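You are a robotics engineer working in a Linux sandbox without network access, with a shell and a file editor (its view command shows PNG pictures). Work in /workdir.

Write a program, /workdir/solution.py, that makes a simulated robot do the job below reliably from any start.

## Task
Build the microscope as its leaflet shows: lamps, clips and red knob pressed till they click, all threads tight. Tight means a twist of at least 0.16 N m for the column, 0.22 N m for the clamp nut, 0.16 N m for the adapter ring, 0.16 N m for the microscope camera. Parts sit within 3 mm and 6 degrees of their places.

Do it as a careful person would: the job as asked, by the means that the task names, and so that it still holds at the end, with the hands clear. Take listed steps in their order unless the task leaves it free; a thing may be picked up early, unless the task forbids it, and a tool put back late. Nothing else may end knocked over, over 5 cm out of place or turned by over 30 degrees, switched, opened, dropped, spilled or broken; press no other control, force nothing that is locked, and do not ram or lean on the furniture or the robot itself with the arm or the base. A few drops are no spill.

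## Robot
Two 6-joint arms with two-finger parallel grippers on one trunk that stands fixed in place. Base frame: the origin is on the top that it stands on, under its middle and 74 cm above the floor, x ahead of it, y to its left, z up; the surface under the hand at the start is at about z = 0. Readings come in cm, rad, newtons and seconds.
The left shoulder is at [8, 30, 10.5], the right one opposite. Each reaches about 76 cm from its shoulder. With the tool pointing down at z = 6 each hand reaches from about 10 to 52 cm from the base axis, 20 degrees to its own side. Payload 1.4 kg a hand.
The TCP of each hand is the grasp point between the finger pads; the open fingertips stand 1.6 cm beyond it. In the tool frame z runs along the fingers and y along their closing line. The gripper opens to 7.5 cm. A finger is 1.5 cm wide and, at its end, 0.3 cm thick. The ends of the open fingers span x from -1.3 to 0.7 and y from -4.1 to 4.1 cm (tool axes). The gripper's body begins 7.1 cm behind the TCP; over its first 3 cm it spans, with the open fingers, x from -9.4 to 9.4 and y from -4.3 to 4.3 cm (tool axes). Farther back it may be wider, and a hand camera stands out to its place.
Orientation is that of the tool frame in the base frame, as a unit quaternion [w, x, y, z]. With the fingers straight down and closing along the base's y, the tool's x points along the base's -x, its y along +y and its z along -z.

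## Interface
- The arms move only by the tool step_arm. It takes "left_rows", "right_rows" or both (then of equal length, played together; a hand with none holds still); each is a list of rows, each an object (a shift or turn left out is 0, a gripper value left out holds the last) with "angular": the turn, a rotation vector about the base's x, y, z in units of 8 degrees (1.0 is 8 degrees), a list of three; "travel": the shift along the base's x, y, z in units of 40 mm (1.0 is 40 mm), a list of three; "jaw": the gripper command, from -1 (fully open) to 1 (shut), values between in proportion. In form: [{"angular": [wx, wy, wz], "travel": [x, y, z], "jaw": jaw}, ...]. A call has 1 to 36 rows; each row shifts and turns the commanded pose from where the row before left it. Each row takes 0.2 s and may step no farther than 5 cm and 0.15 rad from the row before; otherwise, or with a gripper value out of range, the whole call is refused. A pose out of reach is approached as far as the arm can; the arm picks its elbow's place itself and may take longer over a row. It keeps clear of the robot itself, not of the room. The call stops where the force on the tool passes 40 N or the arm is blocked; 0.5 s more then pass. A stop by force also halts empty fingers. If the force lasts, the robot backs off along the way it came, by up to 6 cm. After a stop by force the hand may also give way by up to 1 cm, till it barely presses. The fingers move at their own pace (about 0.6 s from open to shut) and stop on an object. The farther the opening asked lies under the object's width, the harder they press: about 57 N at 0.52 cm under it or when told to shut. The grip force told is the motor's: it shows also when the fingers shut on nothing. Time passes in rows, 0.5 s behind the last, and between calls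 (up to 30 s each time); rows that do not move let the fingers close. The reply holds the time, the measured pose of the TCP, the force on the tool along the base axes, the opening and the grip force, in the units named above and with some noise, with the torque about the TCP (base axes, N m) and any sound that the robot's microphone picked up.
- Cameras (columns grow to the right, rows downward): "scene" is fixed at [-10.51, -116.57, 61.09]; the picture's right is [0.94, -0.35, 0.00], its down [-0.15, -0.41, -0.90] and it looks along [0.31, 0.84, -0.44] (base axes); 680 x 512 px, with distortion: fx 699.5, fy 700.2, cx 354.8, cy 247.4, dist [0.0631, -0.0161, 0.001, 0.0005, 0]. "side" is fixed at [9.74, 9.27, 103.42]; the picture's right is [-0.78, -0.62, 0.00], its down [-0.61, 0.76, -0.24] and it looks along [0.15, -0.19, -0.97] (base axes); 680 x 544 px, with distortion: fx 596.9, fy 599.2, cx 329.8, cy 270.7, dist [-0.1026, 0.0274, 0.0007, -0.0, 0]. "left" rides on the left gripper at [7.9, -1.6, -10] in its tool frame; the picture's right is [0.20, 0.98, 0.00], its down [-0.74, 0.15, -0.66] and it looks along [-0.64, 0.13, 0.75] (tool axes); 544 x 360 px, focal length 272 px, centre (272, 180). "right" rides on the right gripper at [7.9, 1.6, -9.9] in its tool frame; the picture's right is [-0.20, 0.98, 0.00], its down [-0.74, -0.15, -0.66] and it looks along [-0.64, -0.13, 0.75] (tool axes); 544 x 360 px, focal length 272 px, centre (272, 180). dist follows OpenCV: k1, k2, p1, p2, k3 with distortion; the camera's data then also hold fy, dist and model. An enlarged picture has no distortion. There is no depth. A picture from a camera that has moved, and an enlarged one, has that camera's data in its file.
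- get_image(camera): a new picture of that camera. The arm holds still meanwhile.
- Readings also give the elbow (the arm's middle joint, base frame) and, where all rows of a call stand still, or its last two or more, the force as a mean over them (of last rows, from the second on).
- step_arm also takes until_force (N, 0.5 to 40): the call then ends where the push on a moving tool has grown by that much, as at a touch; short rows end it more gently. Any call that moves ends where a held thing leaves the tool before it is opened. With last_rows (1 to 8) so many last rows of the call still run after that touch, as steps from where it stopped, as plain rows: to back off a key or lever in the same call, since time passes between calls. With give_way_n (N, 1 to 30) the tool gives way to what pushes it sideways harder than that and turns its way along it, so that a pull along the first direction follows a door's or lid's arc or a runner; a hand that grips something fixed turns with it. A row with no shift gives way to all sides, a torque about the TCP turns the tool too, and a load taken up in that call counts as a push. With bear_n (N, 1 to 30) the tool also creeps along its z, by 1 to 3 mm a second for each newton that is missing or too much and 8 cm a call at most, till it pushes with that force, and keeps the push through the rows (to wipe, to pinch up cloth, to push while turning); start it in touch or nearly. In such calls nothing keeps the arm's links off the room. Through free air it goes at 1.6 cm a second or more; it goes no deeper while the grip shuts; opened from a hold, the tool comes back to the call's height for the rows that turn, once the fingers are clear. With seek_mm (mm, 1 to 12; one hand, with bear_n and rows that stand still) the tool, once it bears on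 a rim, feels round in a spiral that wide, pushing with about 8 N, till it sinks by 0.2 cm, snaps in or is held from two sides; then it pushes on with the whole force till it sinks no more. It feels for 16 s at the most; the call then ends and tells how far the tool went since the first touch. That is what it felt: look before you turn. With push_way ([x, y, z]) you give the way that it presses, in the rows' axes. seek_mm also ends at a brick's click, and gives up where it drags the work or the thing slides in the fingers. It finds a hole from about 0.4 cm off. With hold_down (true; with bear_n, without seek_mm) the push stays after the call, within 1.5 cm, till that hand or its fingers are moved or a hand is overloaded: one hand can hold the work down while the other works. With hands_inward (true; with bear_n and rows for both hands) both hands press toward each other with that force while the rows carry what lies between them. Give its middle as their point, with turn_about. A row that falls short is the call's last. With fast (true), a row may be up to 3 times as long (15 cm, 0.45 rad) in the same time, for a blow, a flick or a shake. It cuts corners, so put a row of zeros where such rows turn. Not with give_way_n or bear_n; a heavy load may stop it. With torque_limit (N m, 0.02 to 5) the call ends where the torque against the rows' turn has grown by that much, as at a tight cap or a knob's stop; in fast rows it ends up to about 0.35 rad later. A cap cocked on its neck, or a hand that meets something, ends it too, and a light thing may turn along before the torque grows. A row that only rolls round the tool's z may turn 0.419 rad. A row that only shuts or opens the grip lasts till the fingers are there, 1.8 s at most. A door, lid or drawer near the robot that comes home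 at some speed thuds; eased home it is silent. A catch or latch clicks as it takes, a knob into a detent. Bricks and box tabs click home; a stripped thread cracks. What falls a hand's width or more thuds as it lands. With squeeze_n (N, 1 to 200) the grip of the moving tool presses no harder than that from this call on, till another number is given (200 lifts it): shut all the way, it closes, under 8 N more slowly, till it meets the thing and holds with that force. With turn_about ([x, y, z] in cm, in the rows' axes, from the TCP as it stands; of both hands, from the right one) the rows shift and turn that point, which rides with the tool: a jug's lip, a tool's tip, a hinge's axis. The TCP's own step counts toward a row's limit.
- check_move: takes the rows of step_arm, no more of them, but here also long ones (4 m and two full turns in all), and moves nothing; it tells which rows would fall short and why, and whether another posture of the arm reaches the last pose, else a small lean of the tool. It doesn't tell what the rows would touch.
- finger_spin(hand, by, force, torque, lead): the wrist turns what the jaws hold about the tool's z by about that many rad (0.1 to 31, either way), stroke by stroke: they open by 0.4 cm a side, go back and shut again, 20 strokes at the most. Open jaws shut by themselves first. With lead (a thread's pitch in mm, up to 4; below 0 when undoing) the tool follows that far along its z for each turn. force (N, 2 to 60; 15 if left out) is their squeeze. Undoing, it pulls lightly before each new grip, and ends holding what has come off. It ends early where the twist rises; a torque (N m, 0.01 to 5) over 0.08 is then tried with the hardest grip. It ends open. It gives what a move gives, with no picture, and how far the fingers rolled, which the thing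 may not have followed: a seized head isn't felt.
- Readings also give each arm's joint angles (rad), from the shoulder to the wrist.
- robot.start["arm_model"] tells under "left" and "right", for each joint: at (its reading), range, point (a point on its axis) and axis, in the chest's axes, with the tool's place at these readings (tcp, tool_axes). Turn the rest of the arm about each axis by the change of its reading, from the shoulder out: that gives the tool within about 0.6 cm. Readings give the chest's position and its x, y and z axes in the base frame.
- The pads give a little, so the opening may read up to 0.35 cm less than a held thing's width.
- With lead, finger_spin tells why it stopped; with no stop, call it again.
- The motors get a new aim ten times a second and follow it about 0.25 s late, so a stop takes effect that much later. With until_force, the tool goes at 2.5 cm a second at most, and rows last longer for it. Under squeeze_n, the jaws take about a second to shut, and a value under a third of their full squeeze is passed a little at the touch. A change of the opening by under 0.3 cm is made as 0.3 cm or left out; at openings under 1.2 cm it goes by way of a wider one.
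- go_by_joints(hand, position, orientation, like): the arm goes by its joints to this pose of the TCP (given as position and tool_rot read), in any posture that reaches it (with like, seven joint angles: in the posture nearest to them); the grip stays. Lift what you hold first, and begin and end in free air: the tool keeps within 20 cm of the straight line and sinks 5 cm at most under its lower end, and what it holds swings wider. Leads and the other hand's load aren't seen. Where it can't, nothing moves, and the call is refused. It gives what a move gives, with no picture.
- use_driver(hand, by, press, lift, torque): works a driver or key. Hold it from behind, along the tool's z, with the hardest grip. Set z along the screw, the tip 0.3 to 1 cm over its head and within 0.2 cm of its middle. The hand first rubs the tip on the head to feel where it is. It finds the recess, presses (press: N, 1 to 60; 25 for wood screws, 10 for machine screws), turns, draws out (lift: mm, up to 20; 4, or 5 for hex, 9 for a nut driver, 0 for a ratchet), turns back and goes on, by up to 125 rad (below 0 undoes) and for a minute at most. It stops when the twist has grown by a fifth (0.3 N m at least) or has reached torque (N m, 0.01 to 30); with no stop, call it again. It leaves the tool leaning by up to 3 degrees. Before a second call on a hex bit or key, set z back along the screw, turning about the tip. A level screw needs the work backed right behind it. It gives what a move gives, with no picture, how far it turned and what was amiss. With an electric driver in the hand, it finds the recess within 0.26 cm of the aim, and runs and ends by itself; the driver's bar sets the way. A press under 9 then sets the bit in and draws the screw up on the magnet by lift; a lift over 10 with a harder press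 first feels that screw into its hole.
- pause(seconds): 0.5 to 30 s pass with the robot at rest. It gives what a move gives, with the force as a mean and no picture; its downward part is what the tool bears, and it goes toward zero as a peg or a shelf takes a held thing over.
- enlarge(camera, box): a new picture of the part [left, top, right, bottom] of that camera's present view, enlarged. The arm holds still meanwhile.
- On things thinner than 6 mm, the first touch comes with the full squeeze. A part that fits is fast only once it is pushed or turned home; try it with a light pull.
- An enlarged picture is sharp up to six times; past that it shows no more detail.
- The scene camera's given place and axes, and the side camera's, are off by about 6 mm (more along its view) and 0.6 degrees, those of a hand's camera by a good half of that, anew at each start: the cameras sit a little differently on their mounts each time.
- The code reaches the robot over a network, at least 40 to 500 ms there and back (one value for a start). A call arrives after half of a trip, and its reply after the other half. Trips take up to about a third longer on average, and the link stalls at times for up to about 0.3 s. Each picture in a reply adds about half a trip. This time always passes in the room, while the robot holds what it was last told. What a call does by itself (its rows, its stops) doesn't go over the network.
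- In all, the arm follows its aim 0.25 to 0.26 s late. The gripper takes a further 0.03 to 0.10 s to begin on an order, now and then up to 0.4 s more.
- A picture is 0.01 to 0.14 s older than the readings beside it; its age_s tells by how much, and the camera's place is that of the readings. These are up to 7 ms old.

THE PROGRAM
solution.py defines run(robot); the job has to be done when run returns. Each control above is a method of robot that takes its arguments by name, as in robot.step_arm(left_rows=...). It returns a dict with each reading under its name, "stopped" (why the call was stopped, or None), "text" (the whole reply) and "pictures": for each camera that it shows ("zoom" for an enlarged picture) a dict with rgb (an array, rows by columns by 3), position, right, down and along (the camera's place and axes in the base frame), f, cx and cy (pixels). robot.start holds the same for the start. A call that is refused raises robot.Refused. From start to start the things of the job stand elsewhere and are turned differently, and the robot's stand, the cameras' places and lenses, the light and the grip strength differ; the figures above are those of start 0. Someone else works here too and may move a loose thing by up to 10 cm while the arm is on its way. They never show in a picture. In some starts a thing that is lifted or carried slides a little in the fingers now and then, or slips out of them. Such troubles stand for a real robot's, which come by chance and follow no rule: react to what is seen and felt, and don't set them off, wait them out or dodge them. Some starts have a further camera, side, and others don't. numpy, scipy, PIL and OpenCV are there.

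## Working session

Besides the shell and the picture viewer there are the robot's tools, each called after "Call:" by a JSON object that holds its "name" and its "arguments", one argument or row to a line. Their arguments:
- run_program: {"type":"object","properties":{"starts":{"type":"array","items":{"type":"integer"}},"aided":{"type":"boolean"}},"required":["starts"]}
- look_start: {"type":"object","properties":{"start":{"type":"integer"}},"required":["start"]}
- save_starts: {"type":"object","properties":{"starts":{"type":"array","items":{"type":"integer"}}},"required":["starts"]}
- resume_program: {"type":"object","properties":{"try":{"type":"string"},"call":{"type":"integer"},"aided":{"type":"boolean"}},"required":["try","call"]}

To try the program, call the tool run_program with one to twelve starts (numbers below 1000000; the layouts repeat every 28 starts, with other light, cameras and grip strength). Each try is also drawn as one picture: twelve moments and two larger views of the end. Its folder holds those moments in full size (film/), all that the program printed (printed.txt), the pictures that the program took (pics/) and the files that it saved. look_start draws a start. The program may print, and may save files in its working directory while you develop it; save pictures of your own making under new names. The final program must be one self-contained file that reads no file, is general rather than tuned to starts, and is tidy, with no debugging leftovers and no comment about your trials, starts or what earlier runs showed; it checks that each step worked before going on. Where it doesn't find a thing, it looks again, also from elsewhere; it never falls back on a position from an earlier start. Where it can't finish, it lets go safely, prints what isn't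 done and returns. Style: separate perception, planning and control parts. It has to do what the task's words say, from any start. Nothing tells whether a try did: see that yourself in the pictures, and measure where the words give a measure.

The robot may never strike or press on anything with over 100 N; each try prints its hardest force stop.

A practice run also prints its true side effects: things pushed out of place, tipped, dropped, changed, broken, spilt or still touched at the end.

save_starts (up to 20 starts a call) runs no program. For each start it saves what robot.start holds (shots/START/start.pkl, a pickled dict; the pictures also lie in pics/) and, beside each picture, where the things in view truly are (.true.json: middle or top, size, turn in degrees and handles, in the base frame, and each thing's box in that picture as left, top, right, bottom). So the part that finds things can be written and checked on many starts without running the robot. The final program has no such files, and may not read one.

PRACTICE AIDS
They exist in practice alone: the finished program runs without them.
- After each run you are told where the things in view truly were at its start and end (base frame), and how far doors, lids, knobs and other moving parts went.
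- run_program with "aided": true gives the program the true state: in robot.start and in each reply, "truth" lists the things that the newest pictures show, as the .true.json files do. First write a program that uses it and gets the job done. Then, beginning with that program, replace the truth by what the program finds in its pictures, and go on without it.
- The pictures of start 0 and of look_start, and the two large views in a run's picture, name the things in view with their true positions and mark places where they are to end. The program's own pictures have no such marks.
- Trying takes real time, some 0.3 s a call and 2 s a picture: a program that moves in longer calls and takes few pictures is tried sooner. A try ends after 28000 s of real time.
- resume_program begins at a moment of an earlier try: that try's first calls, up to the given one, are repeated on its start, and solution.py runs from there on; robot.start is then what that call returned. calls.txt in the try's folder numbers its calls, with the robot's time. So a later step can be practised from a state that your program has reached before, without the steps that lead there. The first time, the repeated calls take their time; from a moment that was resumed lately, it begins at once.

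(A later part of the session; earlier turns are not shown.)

```bash
cd /workdir; cat src/a_geometry.py src/b_solids.py src/c_kit.py
```

```text
import re
from contextlib import suppress
from copy import copy
from functools import lru_cache
from itertools import cycle, product

import cv2
import numpy as np
from scipy.spatial import ConvexHull, cKDTree
from scipy.spatial.transform import Rotation

# =====================================================================================
# Geometry.  Lengths in cm, angles in rad; a pose is a 4 x 4 matrix.
# =====================================================================================

EX, EY, EZ = np.eye(3)
DEG = np.pi / 180


def unit(v):
    v = np.asarray(v, float)
    return v / (np.linalg.norm(v, axis=-1, keepdims=True) + 1e-12)


def rot(v):
    """Rotation matrix of a rotation vector."""
    return cv2.Rodrigues(np.asarray(v, float).reshape(3, 1))[0]


def rotvec(m):
    return Rotation.from_matrix(m[:3, :3]).as_rotvec()


def pose(position=(0, 0, 0), turn=None):
    t = np.eye(4)
    t[:3, 3] = position
    if turn is not None:
        t[:3, :3] = turn
    return t


def upright(x, y, z=0.0, yaw=0.0):
    return pose((x, y, z), rot(EZ * yaw))


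def inv(t):
    return pose(-t[:3, :3].T @ t[:3, 3], t[:3, :3].T)


def apply(t, points):
    return np.asarray(points, float) @ t[:3, :3].T + t[:3, 3]


def shifted(t, by):
    return pose(t[:3, 3] + by, t[:3, :3])


def turned(t, turn, about):
    """The pose t after a turn (rotation vector) about a point."""
    r = rot(turn)
    return pose(about + r @ (t[:3, 3] - about), r @ t[:3, :3])


def twist(x):
    """The pose of a small shift x[:3] and turn x[3:]."""
    return pose(x[:3], rot(x[3:]))


def untwist(t):
    return np.r_[t[:3, 3], rotvec(t)]


def carry(t):
    """The 6 x 6 matrix that takes a twist out of the frame t."""
    r, (x, y, z) = t[:3, :3], t[:3, 3]
    return np.block([[r, np.array([[0, -z, y], [z, 0, -x], [-y, x, 0]]) @ r], [np.zeros((3, 3)), r]])


def frame_along(a, b):
    """A frame at a whose z points to b."""
    z = unit(np.subtract(b, a))
    x = unit(np.cross(EY if abs(z[1]) < 0.9 else EX, z))
    return pose(a, np.array([x, np.cross(z, x), z]).T)


def blend(a, b, s):
    return pose(a[:3, 3] + s * (b[:3, 3] - a[:3, 3]),
                rot(s * rotvec(b[:3, :3] @ a[:3, :3].T)) @ a[:3, :3])


def gap(a, b):
    """Distance and angle between two poses."""
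    return np.linalg.norm(a[:3, 3] - b[:3, 3]), np.linalg.norm(rotvec(a[:3, :3] @ b[:3, :3].T))


def yaw_of(t):
    return np.arctan2(t[1, 0], t[0, 0])


def tilt_of(t):
    return np.arccos(np.clip(t[2, 2], -1, 1))


def wrap(a, period=2 * np.pi):
    return (a + period / 2) % period - period / 2


def tool_turn(heading, lean=0.0, roll=0.0):
    """Tool axes with the fingers down, leaning toward the heading, the camera on the near side."""
    return rot(EZ * heading) @ rot(EY * (np.pi - lean)) @ rot(EZ * roll)


# =====================================================================================
# Arm kinematics.  Joints: base, shoulder, elbow, wrist pitch, wrist yaw, wrist roll.
# =====================================================================================

SIDE = {"left": 1.0, "right": -1.0}
OTHER = {"left": "right", "right": "left"}
JOINT_LOW = np.array([-2.583, -1.536, 0.035, -1.536, 0.035, -2.059])
JOINT_HIGH = np.array([3.019, 2.059, 3.054, 1.536, 3.107, 2.059])
SHOULDER_OUT, SHOULDER_UP, UPPER_ARM, WRIST_LINK = 2.0, 10.5, 26.4, 7.4
FOREARM, FOREARM_BEND = np.hypot(24.5, 6.0), np.arctan2(6.0, 24.5)
TCP_FROM_WRIST = np.array([4.4, 0.0, 16.63])


def arm_foot(hand):
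    return np.array([6.0, 30.0 * SIDE[hand], 0.0])


def chain(hand, q):
    """Tool pose, and a point on each joint's axis and the axis itself."""
    s = -SIDE[hand]
    plane = rot(EZ * s * q[0])
    out, across = plane[:, 0], plane[:, 1]

    def along(angle):
        return out * np.sin(angle) + EZ * np.cos(angle)

    shoulder = arm_foot(hand) + SHOULDER_OUT * out + SHOULDER_UP * EZ
    elbow = shoulder + UPPER_ARM * along(q[1])
    wrist = elbow + FOREARM * along(q[1] + q[2] - FOREARM_BEND)
    pitch = q[1] + q[2] + q[3]
    knuckle = wrist + WRIST_LINK * along(pitch)
    r5 = plane @ rot(EY * pitch) @ rot(EX * s * (q[4] - np.pi / 2))
    r6 = r5 @ rot(EZ * s * q[5])
    points = np.array([arm_foot(hand), shoulder, elbow, wrist, knuckle, knuckle])
    axes = np.array([s * EZ, across, across, across, s * r5[:, 0], s * r5[:, 2]])
    return pose(knuckle + r6 @ TCP_FROM_WRIST, r6), points, axes


def joints_for(hand, tool):
    """Joint angles for a tool pose, or None where the arm is too short."""
    s = -SIDE[hand]
    r = tool[:3, :3]
    knuckle = tool[:3, 3] - r @ TCP_FROM_WRIST - arm_foot(hand)
    heading = np.arctan2(knuckle[1], knuckle[0])
    m = rot(-EZ * heading) @ r
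    pitch = np.arctan2(m[0, 2], m[2, 2]) % (2 * np.pi)
    swing = -np.arcsin(np.clip(m[1, 2], -1, 1))
    roll = np.arctan2(m[1, 0], m[1, 1])
    out = np.hypot(knuckle[0], knuckle[1]) - SHOULDER_OUT - WRIST_LINK * np.sin(pitch)
    up = knuckle[2] - SHOULDER_UP - WRIST_LINK * np.cos(pitch)
    c = (out * out + up * up - UPPER_ARM ** 2 - FOREARM ** 2) / (2 * UPPER_ARM * FOREARM)
    if abs(c) >= 1:
        return None
    bend = np.arccos(c)
    shoulder = np.arctan2(out, up) - np.arctan2(FOREARM * np.sin(bend), UPPER_ARM + FOREARM * c)
    elbow = bend + FOREARM_BEND
    return np.array([s * heading, shoulder, elbow, pitch - shoulder - elbow, np.pi / 2 + s * swing, s * roll])


def joint_room(q):
    """How far the joints are from their ends, and the elbow from being all but straight."""
    return -1.0 if q is None else min((q - JOINT_LOW).min(), (JOINT_HIGH - q).min(), q[2] - FOREARM_BEND - 0.33)


def gravity_torques(hand, q):
    """The torque (N m) that the arm's weight puts on each joint."""
    tool, points, axes = chain(hand, q)
    middles = np.array([(points[1] + points[2]) / 2, (points[2] + points[3]) / 2, points[3], points[4],
                        points[4] + 5 * tool[:3, 2]])
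    weights = np.array([1.2, 1.0, 0.45, 0.4, 0.6])[:, None] * 0.0981
    return np.array([axes[j] @ np.cross((weights * (middles - points[j]))[max(j - 1, 0):].sum(0), -EZ)
                     for j in range(6)])


def weight_torques(hand, q):
    """The torque (N m) on each joint from a weight of one newton at the TCP."""
    tool, points, axes = chain(hand, q)
    return (axes * np.cross(tool[:3, 3] - points, -EZ)).sum(1) / 100
from a_geometry import *

# =====================================================================================
# Solids: what parts and hands are made of.  Each can be hit by rays, tells its
# distance from points, and lists the edges that an eye at some place would see.
# =====================================================================================

BLACK, SLATE, WHITE, STEEL = (58, 58, 58), (78, 80, 84), (222, 217, 203), (178, 180, 178)
SOOT, PEWTER = (16, 16, 16), (122, 124, 122)
RED, BLUE, BRASS, WOOD = (205, 70, 55), (50, 120, 200), (200, 160, 50), (178, 152, 122)


class Solid:
    def moved(self, place):
        twin = copy(self)
        twin.frame, twin.middle = place @ self.frame, apply(place, self.middle)
        return twin


class Lathe(Solid):
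    """A turned solid.  Its profile (r, z) runs outward, up and inward again."""

    def __init__(self, profile, colour, at=(0, 0, 0), turn=None, paint=None):
        self.frame = pose(at, turn)
        self.profile = p = np.array(profile, float)
        self.start, self.step = p[:-1], np.diff(p, axis=0)
        self.normal = unit(self.step[:, ::-1] * (1, -1))
        self.colour = np.array([(paint or {}).get(i, colour) for i in range(len(p) - 1)], float)
        low, high = p[:, 1].min(), p[:, 1].max()
        self.middle = apply(self.frame, (0, 0, (low + high) / 2))
        self.reach = np.hypot(p[:, 0].max(), (high - low) / 2)

    def hit(self, eye, rays):
        """Length along each ray to the surface, and the normal and colour there."""
        r0, z0 = self.start.T[:, :, None]
        dr, dz = self.step.T[:, :, None]
        dz = np.where(np.abs(dz) < 1e-3, 1e-3, dz)
        slope = dr / dz
        level = r0 + slope * (eye[2] - z0)
        a = rays[:, 0] ** 2 + rays[:, 1] ** 2 - (slope * rays[:, 2]) ** 2
        b = rays[:, :2] @ eye[:2] - level * slope * rays[:, 2]
        c = eye[0] ** 2 + eye[1] ** 2 - level ** 2
        with np.errstate(invalid="ignore", divide="ignore"):
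            root = np.sqrt(b * b - a * c)
            t = np.stack([(-b - root) / a, (-b + root) / a])
            s = (eye[2] + t * rays[:, 2] - z0) / dz
            t = np.where((s >= 0) & (s <= 1) & (t > 0), t, np.inf).min(0)
        face, t = t.argmin(0), t.min(0)
        outward = unit((eye + np.where(np.isfinite(t), t, 0)[:, None] * rays)[:, :2])
        return t, np.c_[outward * self.normal[face, :1], self.normal[face, 1]], self.colour[face]

    def distance(self, points):
        p = np.c_[np.hypot(points[:, 0], points[:, 1]), points[:, 2]][:, None] - self.start
        s = np.clip((p * self.step).sum(2) / (self.step ** 2).sum(1), 0, 1)
        d = np.linalg.norm(p - s[..., None] * self.step, axis=2).min(1)
        with np.errstate(invalid="ignore", divide="ignore"):
            s = p[..., 1] / self.step[:, 1]
            crossings = ((p[..., 1] > 0) != (p[..., 1] > self.step[:, 1])) & (s * self.step[:, 0] > p[..., 0])
        return np.where(crossings.sum(1) % 2 == 1, -d, d)

    def edges(self, eye, spacing):
        """Points on rims and outlines, and the edges' directions there."""
        points, tangents = [], []
        for r, z in np.unique(self.profile[self.profile[:, 0] > 0.05], axis=0):
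            count = int(np.clip(2 * np.pi * r / spacing, 8, 400))
            a = (np.arange(count) + 0.5) * 2 * np.pi / count
            points.append(np.c_[r * np.cos(a), r * np.sin(a), np.full(count, z)])
            tangents.append(np.c_[-np.sin(a), np.cos(a), np.zeros(count)])
        away, bearing = np.hypot(eye[0], eye[1]), np.arctan2(eye[1], eye[0])
        for (r, z), (dr, dz), (nr, nz) in zip(self.start, self.step, self.normal):
            c = (r - nz / nr * (eye[2] - z)) / (away + 1e-9) if nr > 0.2 else 2.0
            count = int(round(np.hypot(dr, dz) / spacing))
            if abs(c) < 1 and count:
                s = (np.arange(count) + 0.5) / count
                for a in (bearing - np.arccos(c), bearing + np.arccos(c)):
                    out = np.array([np.cos(a), np.sin(a), 0])
                    points.append(np.outer(r + s * dr, out) + np.outer(z + s * dz, EZ))
                    tangents.append(np.tile(unit(dr * out + dz * EZ), (count, 1)))
        return np.vstack(points), np.vstack(tangents)

    def skin(self, spacing):
        """Points all over the surface."""
        points = []
        for start, step in zip(self.start, self.step):
            for s in np.linspace(0, 1, 2 + int(np.hypot(*step) / spacing)):
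                r, z = start + s * step
                a = np.linspace(0, 2 * np.pi, 1 + int(np.ceil(2 * np.pi * r / spacing)), endpoint=False)
                points.append(np.c_[r * np.cos(a), r * np.sin(a), np.full(len(a), z)])
        return np.vstack(points)


class Hull(Solid):
    """A convex solid with flat faces."""

    def __init__(self, corners, colour):
        self.frame = np.eye(4)
        self.corners = corners = np.array(corners, float)
        hull = ConvexHull(corners)
        self.triangles = corners[hull.simplices]
        self.planes = np.unique(hull.equations.round(6), axis=0)
        self.colour = np.array(colour, float)
        self.middle = (corners.min(0) + corners.max(0)) / 2
        self.reach = np.linalg.norm(corners - self.middle, axis=1).max()
        normals = hull.equations[:, :3]
        self.lines = [(*corners[np.delete(hull.simplices[i], k)], normals[i], normals[j])
                      for i, beside in enumerate(hull.neighbors) for k, j in enumerate(beside)
                      if j > i and normals[i] @ normals[j] < 0.99999]

    def hit(self, eye, rays):
        slope = self.planes[:, :3] @ rays.T
        t = -(self.planes @ np.r_[eye, 1])[:, None] / np.where(np.abs(slope) < 1e-12, 1e-12, slope)
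        enter = np.where(slope <= -1e-12, t, -np.inf)
        face, enter, leave = enter.argmax(0), enter.max(0), np.where(slope > -1e-12, t, np.inf).min(0)
        return (np.where((enter < leave) & (enter > 0), enter, np.inf), self.planes[face, :3],
                np.tile(self.colour, (len(rays), 1)))

    def distance(self, points):
        return (points @ self.planes[:, :3].T + self.planes[:, 3]).max(1)

    def edges(self, eye, spacing):
        points, tangents = [np.zeros((0, 3))], [np.zeros((0, 3))]
        for a, b, first, second in self.lines:
            facing = int(first @ (eye - a) > 0) + int(second @ (eye - a) > 0)
            count = int(np.linalg.norm(b - a) / spacing + 0.7)
            if count and (facing == 1 or facing == 2 and first @ second < 0.8):
                points.append(a + np.outer((np.arange(count) + 0.5) / count, b - a))
                tangents.append(np.tile(unit(b - a), (count, 1)))
        return np.vstack(points), np.vstack(tangents)

    def skin(self, spacing):
        points = []
        for a, b, c in self.triangles:
            n = 1 + int(max(np.linalg.norm(b - a), np.linalg.norm(c - a), np.linalg.norm(c - b)) / spacing * 1.5)
            points += [a + (b - a) * i / n + (c - a) * j / n for i in range(n + 1) for j in range(n + 1 - i)]
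        points = np.array(points)
        first = np.unique(np.round(points / spacing), axis=0, return_index=True)[1]
        return np.vstack([self.corners, points[first]])


def box(x, y, z, colour):
    return Hull([(a, b, c) for a in x for b in y for c in z], colour)


def slab(x, y, z, corner, colour, bevel=0.0):
    """A box with rounded upright edges."""
    arc = np.linspace(0, np.pi / 2, 5)
    levels = [(z[0], corner), (z[1] - bevel, corner), (z[1], corner - bevel)][:3 if bevel else 2]
    return Hull([(a + sa * (r * np.cos(t) - corner), b + sb * (r * np.sin(t) - corner), c)
                 for a, sa in zip(x, (-1, 1)) for b, sb in zip(y, (-1, 1)) for t in arc for c, r in levels], colour)


def pebble(half, z, corner, colour):
    """A square box that is rounded all over."""
    arc, inner = np.linspace(0, np.pi / 2, 4), np.array([half, half, (z[1] - z[0]) / 2]) - corner
    ball = corner * np.array([(np.cos(a) * np.cos(b), np.sin(a) * np.cos(b), np.sin(b)) for a in arc for b in arc])
    return Hull(np.vstack([(inner + ball) * signs + EZ * np.mean(z) for signs in product((-1, 1), repeat=3)]), colour)


def rod(radius, z, colour, at=(0, 0), bevel=0.0):
    top = [(radius, z[1] - bevel), (radius - bevel, z[1])] if bevel else [(radius, z[1])]
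    return Lathe([(0, z[0]), (radius, z[0]), *top, (0, z[1])], colour, (*at, 0))


def tube(bore, radius, z, colour, at=(0, 0), bevel=0.0):
    top = [(bore + bevel, z[1]), (bore, z[1] - bevel)] if bevel else [(bore, z[1])]
    return Lathe([(bore, z[0]), (radius, z[0]), (radius, z[1]), *top, (bore, z[0])], colour, (*at, 0))


def wire(a, b, radius, colour):
    length, frame = np.linalg.norm(np.subtract(b, a)), frame_along(a, b)
    return Lathe([(0, 0), (radius, 0), (radius, length), (0, length)], colour, a, frame[:3, :3])


class Shape:
    """Solids that move together."""

    def __init__(self, *solids):
        self.solids = solids
        middles = np.array([s.middle for s in solids])
        reaches = np.array([s.reach for s in solids])[:, None]
        self.middle = ((middles - reaches).min(0) + (middles + reaches).max(0)) / 2
        self.reach = (np.linalg.norm(middles - self.middle, axis=1) + reaches[:, 0]).max()
        self.skins = {}

    def skin(self, spacing=0.5):
        if spacing not in self.skins:
            points = np.vstack([apply(s.frame, s.skin(spacing)) for s in self.solids])
            self.skins[spacing] = points[np.unique(np.round(points / spacing * 2), axis=0, return_index=True)[1]]
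        return self.skins[spacing]

    def distance(self, place, points, limit):
        """Least distance from the points; anything beyond the limit is told as the limit."""
        points = points[np.linalg.norm(points - apply(place, self.middle), axis=1) < self.reach + limit]
        points, least = apply(inv(place), points), limit
        for solid in self.solids if len(points) else ():
            near = points[np.linalg.norm(points - solid.middle, axis=1) < solid.reach + least]
            if len(near):
                least = min(least, solid.distance(apply(inv(solid.frame), near)).min())
        return least

    def edges(self, place, eye, spacing):
        points, tangents = [], []
        for solid in self.solids:
            p, t = solid.edges(apply(inv(place @ solid.frame), eye), spacing)
            points.append(apply(solid.frame, p))
            tangents.append(t @ solid.frame[:3, :3].T)
        return np.vstack(points), np.vstack(tangents)


def cast(things, eye, rays):
    """Follow unit rays into (shape, place) pairs: length, index of the thing hit (or -1), lit colour."""
    length, which, colour = np.full(len(rays), np.inf), np.full(len(rays), -1), np.zeros((len(rays), 3))

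    def toward(middle, reach, among):
        offset = middle - eye
        slack = offset @ offset - reach * reach
        return among if slack <= 0 else among[rays[among] @ offset > np.sqrt(slack)]

    for index, (shape, place) in enumerate(things):
        bundle = toward(apply(place, shape.middle), shape.reach, np.arange(len(rays)))
        for solid in shape.solids if len(bundle) else ():
            some = toward(apply(place, solid.middle), solid.reach, bundle)
            if len(some):
                frame = place @ solid.frame
                t, normal, paint = solid.hit(apply(inv(frame), eye), rays[some] @ frame[:3, :3])
                nearer = t < length[some]
                light = 0.62 + 0.38 * (normal[nearer] @ frame[2, :3])
                some = some[nearer]
                length[some], which[some], colour[some] = t[nearer], index, paint[nearer] * light[:, None]
    return length, which, colour


def share_seen(eye, points, things):
    """The part of some points that no thing hides from an eye."""
    depth = np.linalg.norm(points - eye, axis=1)
    return (cast(things, eye, (points - eye) / depth[:, None])[0] > depth - 0.3).mean()
from b_solids import *

# =====================================================================================
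# The kit.  Each part's origin is where its main axis meets its seat; z is up, and
# seen from the front of the microscope x points right and y away.
# =====================================================================================

COLUMN_AT, STAGE_AT, KNOB_AT = (0.0, 7.5), (0.0, -2.5), (5.8, -8.5)
CLIPS_AT, LAMPS_AT = ((-2.2, 1.8), (2.2, 1.8)), ((-5.8, 4.2), (5.8, 4.2))
TRAY_LAMPS, TRAY_CLIPS = ((-7.25, 2.25), (-2.5, 2.25)), ((2.5, 3.25), (7.0, 3.25))
TRAY_WASHER, TRAY_PLATE, TRAY_MONITOR, TRAY_COLUMN = (-6.2, -5.4), (2.0, -7.0), (3.0, 8.4), (-7.15, 8.1)
ARMS, ARM_LENGTH = ("lamp bracket", "focus arm", "screen bracket"), 10.0

SHAPES = {
    "base": Shape(
        slab((-8, 8), (-11, 11), (0.48, 2.0), 1.49, WHITE, 0.18),
        tube(3.05, 3.57, (2.0, 2.3), SLATE, STAGE_AT, 0.14),
        rod(1.7, (2.0, 2.58), STEEL, COLUMN_AT, 0.05), rod(0.48, (2.58, 4.05), STEEL, COLUMN_AT, 0.1),
        rod(0.8, (2.0, 2.28), STEEL, KNOB_AT), rod(0.3, (2.28, 3.32), STEEL, KNOB_AT, 0.12),
        *[tube(0.32, 0.8, (2.0, 3.19), BLACK, at, 0.12) for at in LAMPS_AT],
        *[tube(0.22, 0.6, (2.0, 2.87), STEEL, at, 0.1) for at in CLIPS_AT]),
    "tray": Shape(
        slab((-9.5, 9.5), (-10, 10), (0, 0.6), 0.3, WOOD),
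        *[tube(0.35, 0.8, (0.6, 1.9), WOOD, at) for at in TRAY_LAMPS],
        *[tube(0.25, 0.59, (0.6, 1.6), WOOD, at) for at in TRAY_CLIPS],
        rod(1.05, (0.6, 1.5), WOOD, TRAY_WASHER), rod(2.1, (0.6, 1.5), WOOD, TRAY_PLATE)),
    "knob": Shape(rod(1.11, (0, 1.67), RED, bevel=0.14)),
    "plate": Shape(rod(2.99, (0, 0.56), BLACK)),
    "clip": Shape(
        rod(0.58, (0, 1.24), STEEL, bevel=0.1), rod(0.2, (-0.7, 0), STEEL),
        Hull([(x, y, z + dz) for x in (-0.36, 0.36) for y, z in ((-0.4, 0.17), (-4.19, -0.12)) for dz in (-0.01, 0)],
             STEEL)),
    "lamp": Shape(
        rod(0.74, (0, 2.4), BLACK, bevel=0.14), rod(0.3, (-1.0, 0), BRASS), rod(0.26, (2.4, 4.61), BLACK),
        wire((0, 0, 4.61), (0, -0.3, 5.02), 0.26, BLACK), wire((0, -0.3, 5.02), (0, -1.0, 5.31), 0.26, BLACK),
        Lathe([(0, 0), (0.45, 0), (0.74, 0.29), (0.74, 1.98), (0.6, 1.98), (0, 1.98)], BLACK, (0, -1.0, 5.31),
              rot(EX * 120 * DEG), paint={4: WHITE})),
    "column": Shape(Lathe([(0, 0), (1.41, 0), (1.41, 4.97), (1.0, 4.97), (1.0, 17.98), (0.7, 18.28), (0.38, 18.28),
                           (0.38, 19.86), (0.3, 19.98), (0, 19.98)], STEEL)),
    "collar": Shape(tube(1.05, 1.78, (0, 1.18), BLUE)),
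    "lamp bracket": Shape(
        tube(1.04, 1.7, (0, 1.96), SLATE), box((-1.0, 1.0), (-6.8, -1.4), (0, 1.12), SLATE),
        Lathe([(2.28, 0), (3.3, 0), (3.3, 0.95), (3.0, 0.95), (2.86, 0.78), (2.86, 0.28), (2.28, 0.28), (2.28, 0)],
              SLATE, (0, -ARM_LENGTH, 0))),
    "spacer": Shape(tube(1.04, 1.5, (0, 4.47), BLACK)),
    "ring light": Shape(Lathe([(1.5, 0), (2.8, 0), (2.8, 2.19), (2.5, 2.19), (2.1, 2.19), (1.8, 2.19), (1.5, 1.88),
                               (1.5, 0)], WHITE, paint={3: BLACK})),
    "focus arm": Shape(
        tube(1.04, 1.8, (0, 3.96), WHITE), box((-1.48, 1.48), (-7.75, -1.55), (0, 2.93), WHITE),
        tube(1.94, 2.6, (0, 2.96), WHITE, (0, -ARM_LENGTH), 0.17),
        *[Lathe([(0, 1.48), (1.31, 1.48), (1.31, 2.65), (1.16, 2.8), (0, 2.8)], BLACK, (0, -4.5, 1.48),
                rot(EY * s * np.pi / 2)) for s in (-1, 1)]),
    "screen bracket": Shape(
        tube(1.04, 1.7, (0, 1.56), BLACK), box((1.3, 15.43), (-1.15, 1.15), (0, 0.66), BLACK),
        *[box((3.5, 15.43), y, (0.66, 1.76), BLACK) for y in ((-1.15, -0.74), (0.74, 1.15))],
        *[box(x, (-1.15, 1.15), (0.66, 1.76), BLACK) for x in ((3.5, 3.92), (15.02, 15.43))]),
    "washer": Shape(tube(0.45, 1.5, (0, 0.28), BRASS)),
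    "nut": Shape(Lathe([(0, 0), (1.19, 0), (1.19, 0.8), (1.8, 0.8), (1.8, 2.08), (1.6, 2.28), (0, 2.28)], BLACK)),
    "lens": Shape(Lathe([(0, 0), (1.5, 0), (1.5, 1.0), (1.9, 1.42), (1.9, 1.86), (1.9, 2.08), (1.9, 5.97), (2.2, 5.97),
                         (2.2, 6.48), (1.71, 6.48), (1.71, 8.89), (1.21, 8.89), (1.21, 9.34), (1.09, 9.46),
                         (0.9, 9.46), (0, 9.46)], BLACK,
                        paint={4: BRASS, 6: STEEL, 7: STEEL, 8: STEEL, 11: STEEL, 12: STEEL, 13: STEEL})),
    "adapter": Shape(Lathe([(0, 0), (1.78, 0), (1.78, 1.78), (1.2, 1.78), (1.2, 2.23), (1.09, 2.35), (0.88, 2.35),
                            (0, 2.35)], PEWTER, paint={6: SOOT})),
    "camera": Shape(
        rod(1.69, (0, 0.79), BLACK), pebble(2.39, (0.79, 4.19), 0.3, BLUE),
        *[box((-1.87, 1.87), (y - 0.1, y + 0.1), (4.15, 4.21), BLACK) for y in 0.6 * np.arange(-2.5, 3)]),
    "monitor": Shape(box((-5.45, 5.45), (-0.7, 0.7), (0, 7.15), STEEL),
                     box((-4.98, 4.98), (-0.72, -0.7), (1.75, 6.75), BLACK)),
}


# How the parts on the tray stand on it, and how the others lie on the table: yaw and its range either way.
ON_TRAY = {
    "plate": upright(*TRAY_PLATE, 1.5), "washer": upright(*TRAY_WASHER, 1.5), "column": upright(*TRAY_COLUMN, 0.6),
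    "monitor": upright(*TRAY_MONITOR, 0.8),
    **{f"lamp {i + 1}": upright(*at, 1.9) for i, at in enumerate(TRAY_LAMPS)},
    **{f"clip {i + 1}": upright(*at, 1.6) for i, at in enumerate(TRAY_CLIPS)}}
ON_TABLE = {"base": (-90, 24), "tray": (-90, 24), "focus arm": (-90, 30), "lamp bracket": (-90, 30),
            "screen bracket": (-90, 36), "ring light": (0, 0), "lens": (0, 0), "camera": (0, 87), "collar": (0, 0),
            "knob": (0, 0), "spacer": (0, 0), "nut": (0, 0), "adapter": (0, 0)}


def kind(name):
    return name.rstrip(" 12")


def shape_of(name):
    return SHAPES[kind(name)]


@lru_cache(32)
def is_round(name):
    return all(isinstance(s, Lathe) and np.allclose(s.frame, np.eye(4)) for s in shape_of(name).solids)


def height_of(name):
    return shape_of(name).skin(1.0)[:, 2].max()


@lru_cache(32)
def has_no_top(name):
    """Whether a part is the same upside down."""
    skin = shape_of(name).skin(0.3) * (1, 1, -1) + EZ * height_of(name)
    return is_round(name) and np.abs(shape_of(name).solids[0].distance(skin)).max() < 0.01


def shows_yaw(name):
    return not is_round(name)


def laid_out(name):
    """The poses in which a thing may stand at the start."""
    middle, wide = ON_TABLE[name]
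    return [[upright(0, 0, 0, yaw * DEG) for yaw in np.arange(middle - wide, middle + wide + 1, 6)]]


def any_way(name):
    """The poses in which a thing may lie: for each side that it can rest on, its turns about the vertical."""
    skin = shape_of(name).skin(0.3)
    hull, sides = ConvexHull(skin), [-EZ] * (name in ("base", "tray"))
    for corners, plane in zip(skin[hull.simplices] - skin.mean(0), hull.equations) if not sides else ():
        down = unit((np.hypot(*plane[:2]), 0, plane[2])) if is_round(name) else plane[:3]
        if np.linalg.lstsq(corners.T, plane[:3], rcond=None)[0].min() >= 0 and all(down @ side < 0.94 for side in sides):
            sides.append(down)
    poses = []
    for down in sorted([side for side in sides if side[2] < 0.99 or not has_no_top(name)], key=lambda side: side[2]):
        turn = Rotation.align_vectors([-EZ], [down])[0].as_matrix()
        rest = pose(-EZ * (skin @ turn[2]).min() * (name != "base"), turn)
        yaws = [0] if is_round(name) and abs(down[2]) > 0.99 else np.arange(0, 360, 6) * DEG
        poses.append([upright(0, 0, 0, yaw) @ rest for yaw in yaws])
    return poses


# =====================================================================================
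# The robot's own shape.  Hand parts are in the tool frame.
# =====================================================================================

OPEN = 7.5
FINGER_TIP = [(0.61, 0, 1.44), (0.61, 0.29, 1.44), (-0.57, 0, 1.44), (-0.57, 0.29, 1.44)]
FINGER_WAIST = [(0.5, 0.04, -0.84), (0.5, 0.73, -0.84), (-2.53, 0.04, -0.84), (-2.53, 0.45, -0.84)]
FINGER_ROOT = [(0.71, 0.38, -5.7), (0.71, 2.49, -5.7), (-7.17, 0.44, -5.7), (-7.17, 1.68, -5.7)]
CAMERA_MOUNT = {
    "left": pose((7.896, -1.64, -10.035), Rotation.from_matrix(np.transpose(
        [(0.203, 0.9792, 0), (-0.7385, 0.1531, -0.6566), (-0.643, 0.1332, 0.7542)])).as_matrix()),
    "right": pose((7.901, 1.629, -9.914), Rotation.from_matrix(np.transpose(
        [(-0.2027, 0.9792, 0), (-0.7385, -0.1529, -0.6567), (-0.6431, -0.1331, 0.7542)])).as_matrix())}
LINK_RADIUS = 3.6
MAST = Shape(rod(5.0, (0, 8), BLACK), rod(2.8, (8, 60), BLACK))


def camera_stalk(hand):
    return np.array([(-1.6, -0.5 * SIDE[hand], -13.0), (8.9, -1.8 * SIDE[hand], -11.1)])


@lru_cache(64)
def fingers_shape(opening):
    return Shape(*[Hull((np.array(corners) + (0, opening / 2, 0)) * (1, side, 1), BLACK) for side in (-1, 1)
                   for corners in (FINGER_TIP + FINGER_WAIST, FINGER_WAIST + FINGER_ROOT)])


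@lru_cache(64)
def palm_shape(opening):
    half = max(4.7, opening / 2 + 2.6)
    return Shape(box((-9.4, 0.9), (-half, half), (-8.5, -5.3), BLACK), rod(2.9, (-19.5, -8.5), BLACK, (-4.4, 0)),
                 box((-9.4, -7.3), (-2, 2), (-11.5, -8.5), BLACK))


@lru_cache(2)
def camera_shape(hand):
    root, end = camera_stalk(hand)
    return Shape(wire(root, end, 0.7, BLACK), wire(end - (1.5, 0, 0), end + (1.5, 0, 0), 1.8, BLACK))


@lru_cache(8)
def link_shape(length):
    return Shape(rod(LINK_RADIUS, (-3, length + 3), BLACK))


def skeleton(hand, q):
    """The tool's pose, and points along the arm: foot, shoulder, elbow, wrist, knuckle and the end of its motor."""
    tool, points, axes = chain(hand, q)
    return tool, np.vstack([points[:5], points[4] + 6.2 * SIDE[hand] * axes[4]])


def link_things(hand, q):
    """The links of an arm as (shape, place) pairs."""
    points = skeleton(hand, q)[1]
    return [(link_shape(round(np.linalg.norm(b - a))), frame_along(a, b)) for a, b in zip(points, points[1:])]
```

```bash
cd /workdir; cat src/d_sight.py src/e_belief.py
```

```text
from c_kit import *

# =====================================================================================
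# Perception, part 1: pictures, and shapes fitted to their edges.
# =====================================================================================


class View:
    """One picture of a hand's camera."""

    def __init__(self, picture, hand, camera, hidden_by=()):
        self.rgb, self.hand, self.camera, self.hidden_by = picture["rgb"], hand, camera, list(hidden_by)
        self.f, self.centre = float(picture["f"]), np.array([picture["cx"], picture["cy"]]) - 0.5
        self.size = np.array(self.rgb.shape[1::-1])
        self.tone = cv2.GaussianBlur(np.log(self.rgb.astype(np.float32) + 25), (0, 0), 0.8)
        self.level = cv2.GaussianBlur(self.rgb.astype(np.float32) / 255, (0, 0), 0.7)

    def reduced(self, times):
        small = cv2.resize(self.rgb, None, fx=1 / times, fy=1 / times, interpolation=cv2.INTER_AREA)
        cx, cy = (self.centre + 0.5) / times
        return View(dict(rgb=small, f=self.f / times, cx=cx, cy=cy), self.hand, self.camera, self.hidden_by)

    def project(self, points):
        c = apply(inv(self.camera), points)
        return self.centre + self.f * c[..., :2] / np.maximum(c[..., 2:], 1e-3)

    def rays(self, pixels):
        return unit(np.c_[(pixels - self.centre) / self.f, np.ones(len(pixels))]) @ self.camera[:3, :3].T

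    def inside(self, pixels, margin=2):
        return ((pixels > margin) & (pixels < self.size - 1 - margin)).all(-1)

    def sample(self, pixels, image=None):
        image = self.tone if image is None else image
        flat = pixels.reshape(-1, 2).astype(np.float32)
        padded = np.vstack([flat, np.zeros((-len(flat) % 1024 or 1024, 2), np.float32)]).reshape(-1, 1024, 2)
        values = cv2.remap(image, padded, None, cv2.INTER_LINEAR, borderMode=cv2.BORDER_REPLICATE)
        return values.reshape(padded.size // 2, -1)[:len(flat)].reshape(*pixels.shape[:-1], values[0, 0].size)

    def motion(self, place, points):
        """How the pixels of a thing's points move with a twist of the thing: (point, 2, 6)."""
        local = inv(self.camera) @ place
        c = apply(local, points)
        slope = np.zeros((len(c), 2, 3))
        slope[:, 0, 0] = slope[:, 1, 1] = 1
        slope[:, :, 2] = -c[:, :2] / c[:, 2:]
        slope = (slope * self.f / c[:, 2, None, None]) @ local[:3, :3]
        return np.concatenate([slope, np.cross(points[:, None], slope)], axis=2)

    def pixel_size(self, point):
        """The length that a pixel spans at a point."""
        return max(apply(inv(self.camera), point)[2], 5.0) / self.f


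class Outline:
    """The edges of a shape that should show in a view, with the colour step expected at each."""

    def __init__(self, view, shape, place, around=(), most=300, rim_only=False):
        eye, scale = view.camera[:3, 3], view.pixel_size(apply(place, shape.middle))
        points, tangents = shape.edges(place, eye, 3.0 * scale)
        keep = np.flatnonzero(view.inside(view.project(apply(place, points)), 4))
        keep = keep[thinned(len(keep), 3 * most)]
        points, tangents = points[keep], tangents[keep]
        world = apply(place, points)
        pixels = view.project(world)
        normals = unit(view.project(world + 0.01 * tangents @ place[:3, :3].T) - pixels)[:, ::-1] * (1, -1)
        probes = np.vstack([pixels + k * normals for k in (0, -1.2, 1.2, -2.6, 2.6)])
        things = [(shape, place), *around, *view.hidden_by]
        length, which, colour = (a.reshape(5, len(points), *a.shape[1:]) for a in cast(things, eye, view.rays(probes)))
        depth = np.linalg.norm(world - eye, axis=1)
        covered = (which[1:] > 0) & (length[1:] < depth - 0.3 - 6 * scale)
        seen = (length[0] > depth - 0.06 - 2 * scale) & ~covered.any(0)
        tone = np.log(colour + 25)
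        step = tone[2] - tone[1]
        steady = (np.abs(tone[3] - tone[1]).max(1) < 0.12) & (np.abs(tone[4] - tone[2]).max(1) < 0.12)
        free = (which[1] < 0) != (which[2] < 0)
        dark = np.where((which[1] < 0)[:, None], colour[2], colour[1]).max(1) < 90
        step[free] = np.where(dark[free, None], np.where(which[1, free] < 0, -0.5, 0.5)[:, None], 0)
        strength = np.linalg.norm(step, axis=1)
        jump = np.abs(np.minimum(length[1], 1e3) - np.minimum(length[2], 1e3)) > 0.6 + 12 * scale
        plain = free if rim_only else free | (strength > 0.2) | jump & (strength > 0.1)
        keep = np.flatnonzero(seen & steady & plain)
        keep = keep[thinned(len(keep), most)]
        self.view, self.points, self.normals = view, points[keep], normals[keep]
        self.firm = (free | (np.abs(colour[2] - colour[1]).max(1) > 40))[keep]
        self.step = np.where((strength[keep] > 0.45)[:, None], unit(step[keep]), 0)

    def strength(self, change):
        return np.where(self.step.any(1), np.maximum((change * self.step).sum(-1), 0), np.linalg.norm(change, axis=-1))

    def response(self, pixels, width=1.0):
        """How well, from 0 to 1, the picture shows each edge at these pixels (..., edge, 2), give or take a width."""
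        across = 0.8 * width * self.normals
        change = self.strength(self.view.sample(pixels + across) - self.view.sample(pixels - across))
        return np.minimum(change / (0.2 * width ** 0.3), 1)

    def match(self, pixels, span):
        """For each edge the offset along its normal of the likeliest step in the picture (nan if none)."""
        offsets = np.arange(-np.ceil(span) - 1, np.ceil(span) + 1.01, 0.5)
        spots = pixels + offsets[:, None, None] * self.normals
        along, level = self.normals[:, ::-1] * (1, -1), self.view.level
        r = self.strength(sum(self.view.sample(spots + k * along + 0.8 * self.normals, level)
                              - self.view.sample(spots + k * along - 0.8 * self.normals, level) for k in (-1, 0, 1)) / 3)
        peak = (r[1:-1] >= r[:-2]) & (r[1:-1] > r[2:]) & (r[1:-1] > 0.022)
        near = np.exp(-0.5 * (offsets[1:-1, None] / (0.6 * span + 0.5)) ** 2)
        merit = np.where(peak, np.sqrt(np.minimum(r[1:-1], 0.25)) * near, 0)
        best, column = merit.argmax(0) + 1, np.arange(len(pixels))
        a, b, c = r[best - 1, column], r[best, column], r[best + 1, column]
        found = offsets[best] + 0.25 * (a - c) / np.minimum(a - 2 * b + c, -1e-9)
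        return np.where(merit.max(0) > 0, found, np.nan)


def thinned(count, most):
    return np.linspace(0, count - 1, min(count, most)).astype(int)


class Fit:
    """A shape's place as a picture shows it, starting from a guess and the guess's covariance.

    place is the result, information and pull its weight and gradient as twists of the shape, share the part
    of its edges that were found, and surprise how far it lies from the guess in standard deviations."""

    def __init__(self, view, shape, guess, doubt, around=(), rim_only=False):
        self.view, self.place, self.share, self.count, self.surprise = view, guess, 0.0, 0, 0.0
        scale = view.pixel_size(apply(guess, shape.middle))
        self.tolerance = max(1.0, 0.04 / scale)
        left = self.hunt(shape, doubt, around, rim_only)
        outline = Outline(view, shape, self.place, around, 150, rim_only)
        if len(outline.points) < 12:
            return
        weight = np.linalg.inv(doubt + 1e-9 * np.eye(6))
        slopes = np.einsum("ni,nij->nj", outline.normals, view.motion(self.place, outline.points))
        span = min(2.5 * np.sqrt(np.einsum("ni,ij,nj->n", slopes, left, slopes).max()), 14)
        for span in np.geomspace(max(span, 3 * self.tolerance), 2 * self.tolerance, 3 if span < 7 else 5):
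            outline = Outline(view, shape, self.place, around, 300, rim_only)
            if len(outline.points) < 12:
                return
            offsets = outline.match(view.project(apply(self.place, outline.points)), span)
            slopes = np.einsum("ni,nij->nj", outline.normals, view.motion(self.place, outline.points))
            found, offsets = np.isfinite(offsets), np.nan_to_num(offsets)
            away, x = untwist(inv(guess) @ self.place), np.zeros(6)
            for width in (0.6, 0.4, 0.3, 0.3):
                w = found / (1 + ((offsets - slopes @ x) / (width * span)) ** 2) ** 2 / (0.45 * span) ** 2
                self.information = slopes.T @ (slopes * w[:, None])
                x = np.linalg.solve(self.information + weight, slopes.T @ (w * offsets) - weight @ away)
            self.place, misses = self.place @ twist(x), offsets - slopes @ x
        self.pull, self.count = slopes.T @ (w * misses), len(misses)
        self.share = np.average(found & (np.abs(misses) < self.tolerance), weights=0.2 + 0.8 * outline.firm)
        self.surprise = np.sqrt((away + x) @ weight @ (away + x))
        self.blur(shape, scale)

    def hunt(self, shape, doubt, around, rim_only):
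        """Try the outline at the places that the doubt allows, from coarse to fine; tells the doubt that is left."""
        for _ in range(4):
            values, vectors = np.linalg.eigh(doubt)
            root = vectors * np.sqrt(np.maximum(values, 0))
            outline = Outline(self.view, shape, self.place, around, 100, rim_only)
            if len(outline.points) < 12:
                break
            slopes = np.einsum("ni,nij->nj", outline.normals, self.view.motion(self.place, outline.points)) @ root
            _, gains, ways = np.linalg.svd(slopes / np.sqrt(len(slopes)), full_matrices=False)
            if gains[0] < 1.3 * self.tolerance:
                break
            step = 1.3
            while np.prod(1 + 2 * np.floor(3.2 * gains / step)) > 9000:
                step *= 1.15
            counts = np.floor(3.2 * gains / step)
            grid = np.stack(np.meshgrid(*[np.arange(-n, n + 1) * step / gain for n, gain in zip(counts, gains + 1e-9)]), -1)
            grid = grid.reshape(-1, 6)[(grid.reshape(-1, 6) ** 2).sum(1) < 13]
            twists = grid @ ways @ root.T
            turns = Rotation.from_rotvec(twists[:, 3:]).as_matrix()
            pixels = self.view.project(apply(self.place, outline.points @ turns.transpose(0, 2, 1) + twists[:, None, :3]))
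            merit = outline.response(pixels, max(1.0, 0.55 * step)).mean(1) - 0.008 * (grid ** 2).sum(1)
            self.place = self.place @ twist(twists[merit.argmax()])
            root = root @ ways.T * np.minimum(1, 0.6 * step / (gains + 1e-9))
            doubt = root @ root.T
        return doubt

    def blur(self, shape, scale):
        """Allow for errors that all edges share: those of the shape's measures and of the picture's sharpness."""
        sight = shape.middle - apply(inv(self.place), self.view.camera[:3, 3])
        slack = np.hypot(0.012, 0.12 * scale)
        floor = np.diag(np.repeat([slack, 1.3 * slack / shape.reach], 3) ** 2)
        floor[:3, :3] += np.outer(sight, sight) * (1.3 * slack / shape.reach) ** 2
        about = carry(pose(shape.middle))
        soften = np.linalg.inv(np.eye(6) + self.information @ about @ floor @ about.T)
        self.information, self.pull = soften @ self.information, soften @ self.pull
from d_sight import *

# =====================================================================================
# Perception, part 2: one Kalman filter over the arms' errors and the places of things.
# =====================================================================================


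def spread(shift, turn):
    """Covariance of a twist from standard deviations (cm, degrees), each one number or three."""
    return np.diag(np.r_[np.broadcast_to(shift, 3), np.broadcast_to(turn, 3) * DEG] ** 2)


class ArmError:
    """True joint angles less read ones: offsets, sag under weight, play, and a rest that drifts with posture."""

    DRIFT = np.array([0.05, 0.05, 0.05, 0.08, 0.08, 0.08]) * DEG
    DOUBT = np.r_[np.array([1.2, 1.5, 1.5, 2.0, 2.0, 2.0, 0.1, 0.15, 0.5, 0.5, 0.1, 0.05, 0.05]) * DEG, DRIFT]
    FREE_JOINTS = [0, 4, 5]

    def __init__(self, hand):
        self.hand, self.q, self.side_of_play = hand, None, np.zeros(6)
        self.x = np.zeros(len(self.DOUBT))

    def terms(self, q):
        eye = np.eye(6)
        return np.c_[eye, np.diag(gravity_torques(self.hand, q))[:, 1:5],
                     np.diag(-self.side_of_play)[:, self.FREE_JOINTS], eye]

    def true_joints(self, q=None):
        q = self.q if q is None else q
        return q + self.terms(q) @ self.x

    def read_joints(self, true):
        q = true - self.terms(true) @ self.x
        return true - self.terms(q) @ self.x

    def slopes(self):
        _, points, axes = chain(self.hand, self.true_joints())
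        return np.c_[np.cross(points, axes), axes].T @ self.terms(self.q)


class Belief:
    """Frames hang on each other, on the table (None) or on a wrist (the hand's name)."""

    def __init__(self):
        self.cov, self.slots = np.zeros((0, 0)), {}
        self.local, self.parent, self.lost = {}, {}, set()
        self.errors = {hand: ArmError(hand) for hand in SIDE}
        self.opening = dict.fromkeys(SIDE, OPEN)
        for hand in SIDE:
            self.renew(hand, np.diag(ArmError.DOUBT ** 2))
            self.put(hand + " fingers", np.eye(4), spread(0.04, 0.1), hand)
            self.put(hand + " eye", CAMERA_MOUNT[hand], spread((0.19, 0.19, 0.42), 0.25), hand)
        for name in ON_TABLE:
            self.put(name, np.eye(4), spread(1, 1))
            self.forget(name)
        for name, local in ON_TRAY.items():
            self.put(name, local, spread((0.15, 0.15, 0.03), 2.5 if "lamp" in name else (0.5, 0.5, 2.5)), "tray")

    def renew(self, name, cov):
        if name not in self.slots:
            self.slots[name] = slice(len(self.cov), len(self.cov) + len(cov))
            self.cov = np.pad(self.cov, (0, len(cov)))
        slot = self.slots[name]
        self.cov[slot], self.cov[:, slot] = 0, 0
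        self.cov[slot, slot] = cov

    def put(self, name, local, doubt, parent=None):
        """Set a frame afresh on its parent."""
        self.renew(name, doubt)
        self.local[name], self.parent[name] = local, parent
        self.lost.discard(name)

    def hang(self, name, parent):
        """Hang a frame on another parent where it is."""
        change = self.slopes(name, parent)
        self.local[name], self.parent[name] = inv(self.place(parent)) @ self.place(name), parent
        slot = self.slots[name]
        self.cov[slot] = change @ self.cov
        self.cov[:, slot] = self.cov @ change.T

    def loosen(self, name, doubt):
        self.cov[self.slots[name], self.slots[name]] += doubt

    def forget(self, name):
        self.local[name], self.parent[name] = self.place(name), None
        self.lost.add(name)

    def knows(self, name):
        return self.root(name) not in self.lost

    def names(self):
        return [name for name in self.local if kind(name) in SHAPES and self.knows(name)]

    def riders(self, name):
        """The things that hang on a thing, also by way of others."""
        children = [child for child, parent in self.parent.items() if parent == name and kind(child) in SHAPES]
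        return children + [rider for child in children for rider in self.riders(child)]

    def with_fittings(self, name):
        """The shape of a thing together with the low things on it."""
        fittings = [(shape_of(rider), self.local[rider]) for rider in self.riders(name) if self.parent[rider] == name]
        return Shape(*shape_of(name).solids, *[solid.moved(local) for shape, local in fittings for solid in shape.solids
                                               if apply(local, shape.skin(1.0))[:, 2].max() < 7.8])

    def root(self, name):
        """The thing on the table, or the hand, that a frame hangs on in the end."""
        while name not in SIDE and self.parent[name] is not None:
            name = self.parent[name]
        return name

    def held(self, hand):
        return [name for name in self.names() if self.root(name) == hand]

    def things(self, leave_out=()):
        return [(shape_of(name), self.place(name)) for name in self.names() if name not in leave_out]

    def hand_things(self, hand, tool=None, opening=None):
        tool = self.place(hand + " fingers") if tool is None else tool
        opening = round(self.opening[hand] if opening is None else opening, 1)
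        return [(fingers_shape(opening), tool), (palm_shape(opening), tool)]

    def arm_things(self, hand, q=None, opening=None):
        q = self.errors[hand].true_joints() if q is None else q
        tool = chain(hand, q)[0]
        return [*self.hand_things(hand, tool, opening), (camera_shape(hand), tool), *link_things(hand, q)]

    def place(self, name):
        if name is None:
            return np.eye(4)
        if name in SIDE:
            return chain(name, self.errors[name].true_joints())[0]
        return self.place(self.parent[name]) @ self.local[name]

    def world_slopes(self, name):
        slopes = np.zeros((6, len(self.cov)))
        while name is not None and name not in SIDE:
            slopes[:, self.slots[name]] = carry(self.place(name))
            name = self.parent[name]
        if name is not None:
            slopes[:, self.slots[name]] = self.errors[name].slopes()
        return slopes

    def slopes(self, name, seen_from):
        """How the state moves a frame against another one, as a twist of the first."""
        return carry(inv(self.place(name))) @ (self.world_slopes(name) - self.world_slopes(seen_from))

    def doubt(self, name, seen_from):
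        slopes = self.slopes(name, seen_from)
        return slopes @ self.cov @ slopes.T

    def read_joints(self, hand, q):
        error = self.errors[hand]
        if error.q is not None and np.abs(q - error.q).max() < 0.0015:
            return
        if error.q is not None:
            error.side_of_play = np.clip(error.side_of_play + (q - error.q) / (0.15 * DEG), -1, 1)
            kept = np.exp(-np.abs(q - error.q) / 0.25 - np.abs(q - error.q).max() / 0.6)
            rows = np.arange(self.slots[hand].stop - 6, self.slots[hand].stop)
            error.x[-6:] *= kept
            self.cov[rows] *= kept[:, None]
            self.cov[:, rows] *= kept
            self.cov[rows, rows] += (1 - kept ** 2) * ArmError.DRIFT ** 2 + (q != error.q) * 0.0003 ** 2
        error.q = q

    def shift(self, x):
        for name, slot in self.slots.items():
            if name in SIDE:
                self.errors[name].x += x[slot]
            else:
                self.local[name] = self.local[name] @ twist(x[slot])

    def fuse(self, name, seen_from, relative, information, pull=np.zeros(6)):
        """Take in a measurement of a frame's place in another frame."""
        total = np.zeros(len(self.cov))
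        for _ in range(3):
            slopes = self.slopes(name, seen_from)
            miss = untwist(inv(self.place(name)) @ self.place(seen_from) @ relative) + slopes @ total
            gain = self.cov @ slopes.T @ np.linalg.inv(np.eye(6) + information @ slopes @ self.cov @ slopes.T)
            step = gain @ (information @ miss + pull) - total
            self.shift(step)
            total += step
        self.cov = self.cov - gain @ information @ slopes @ self.cov
        self.cov = (self.cov + self.cov.T) / 2
```

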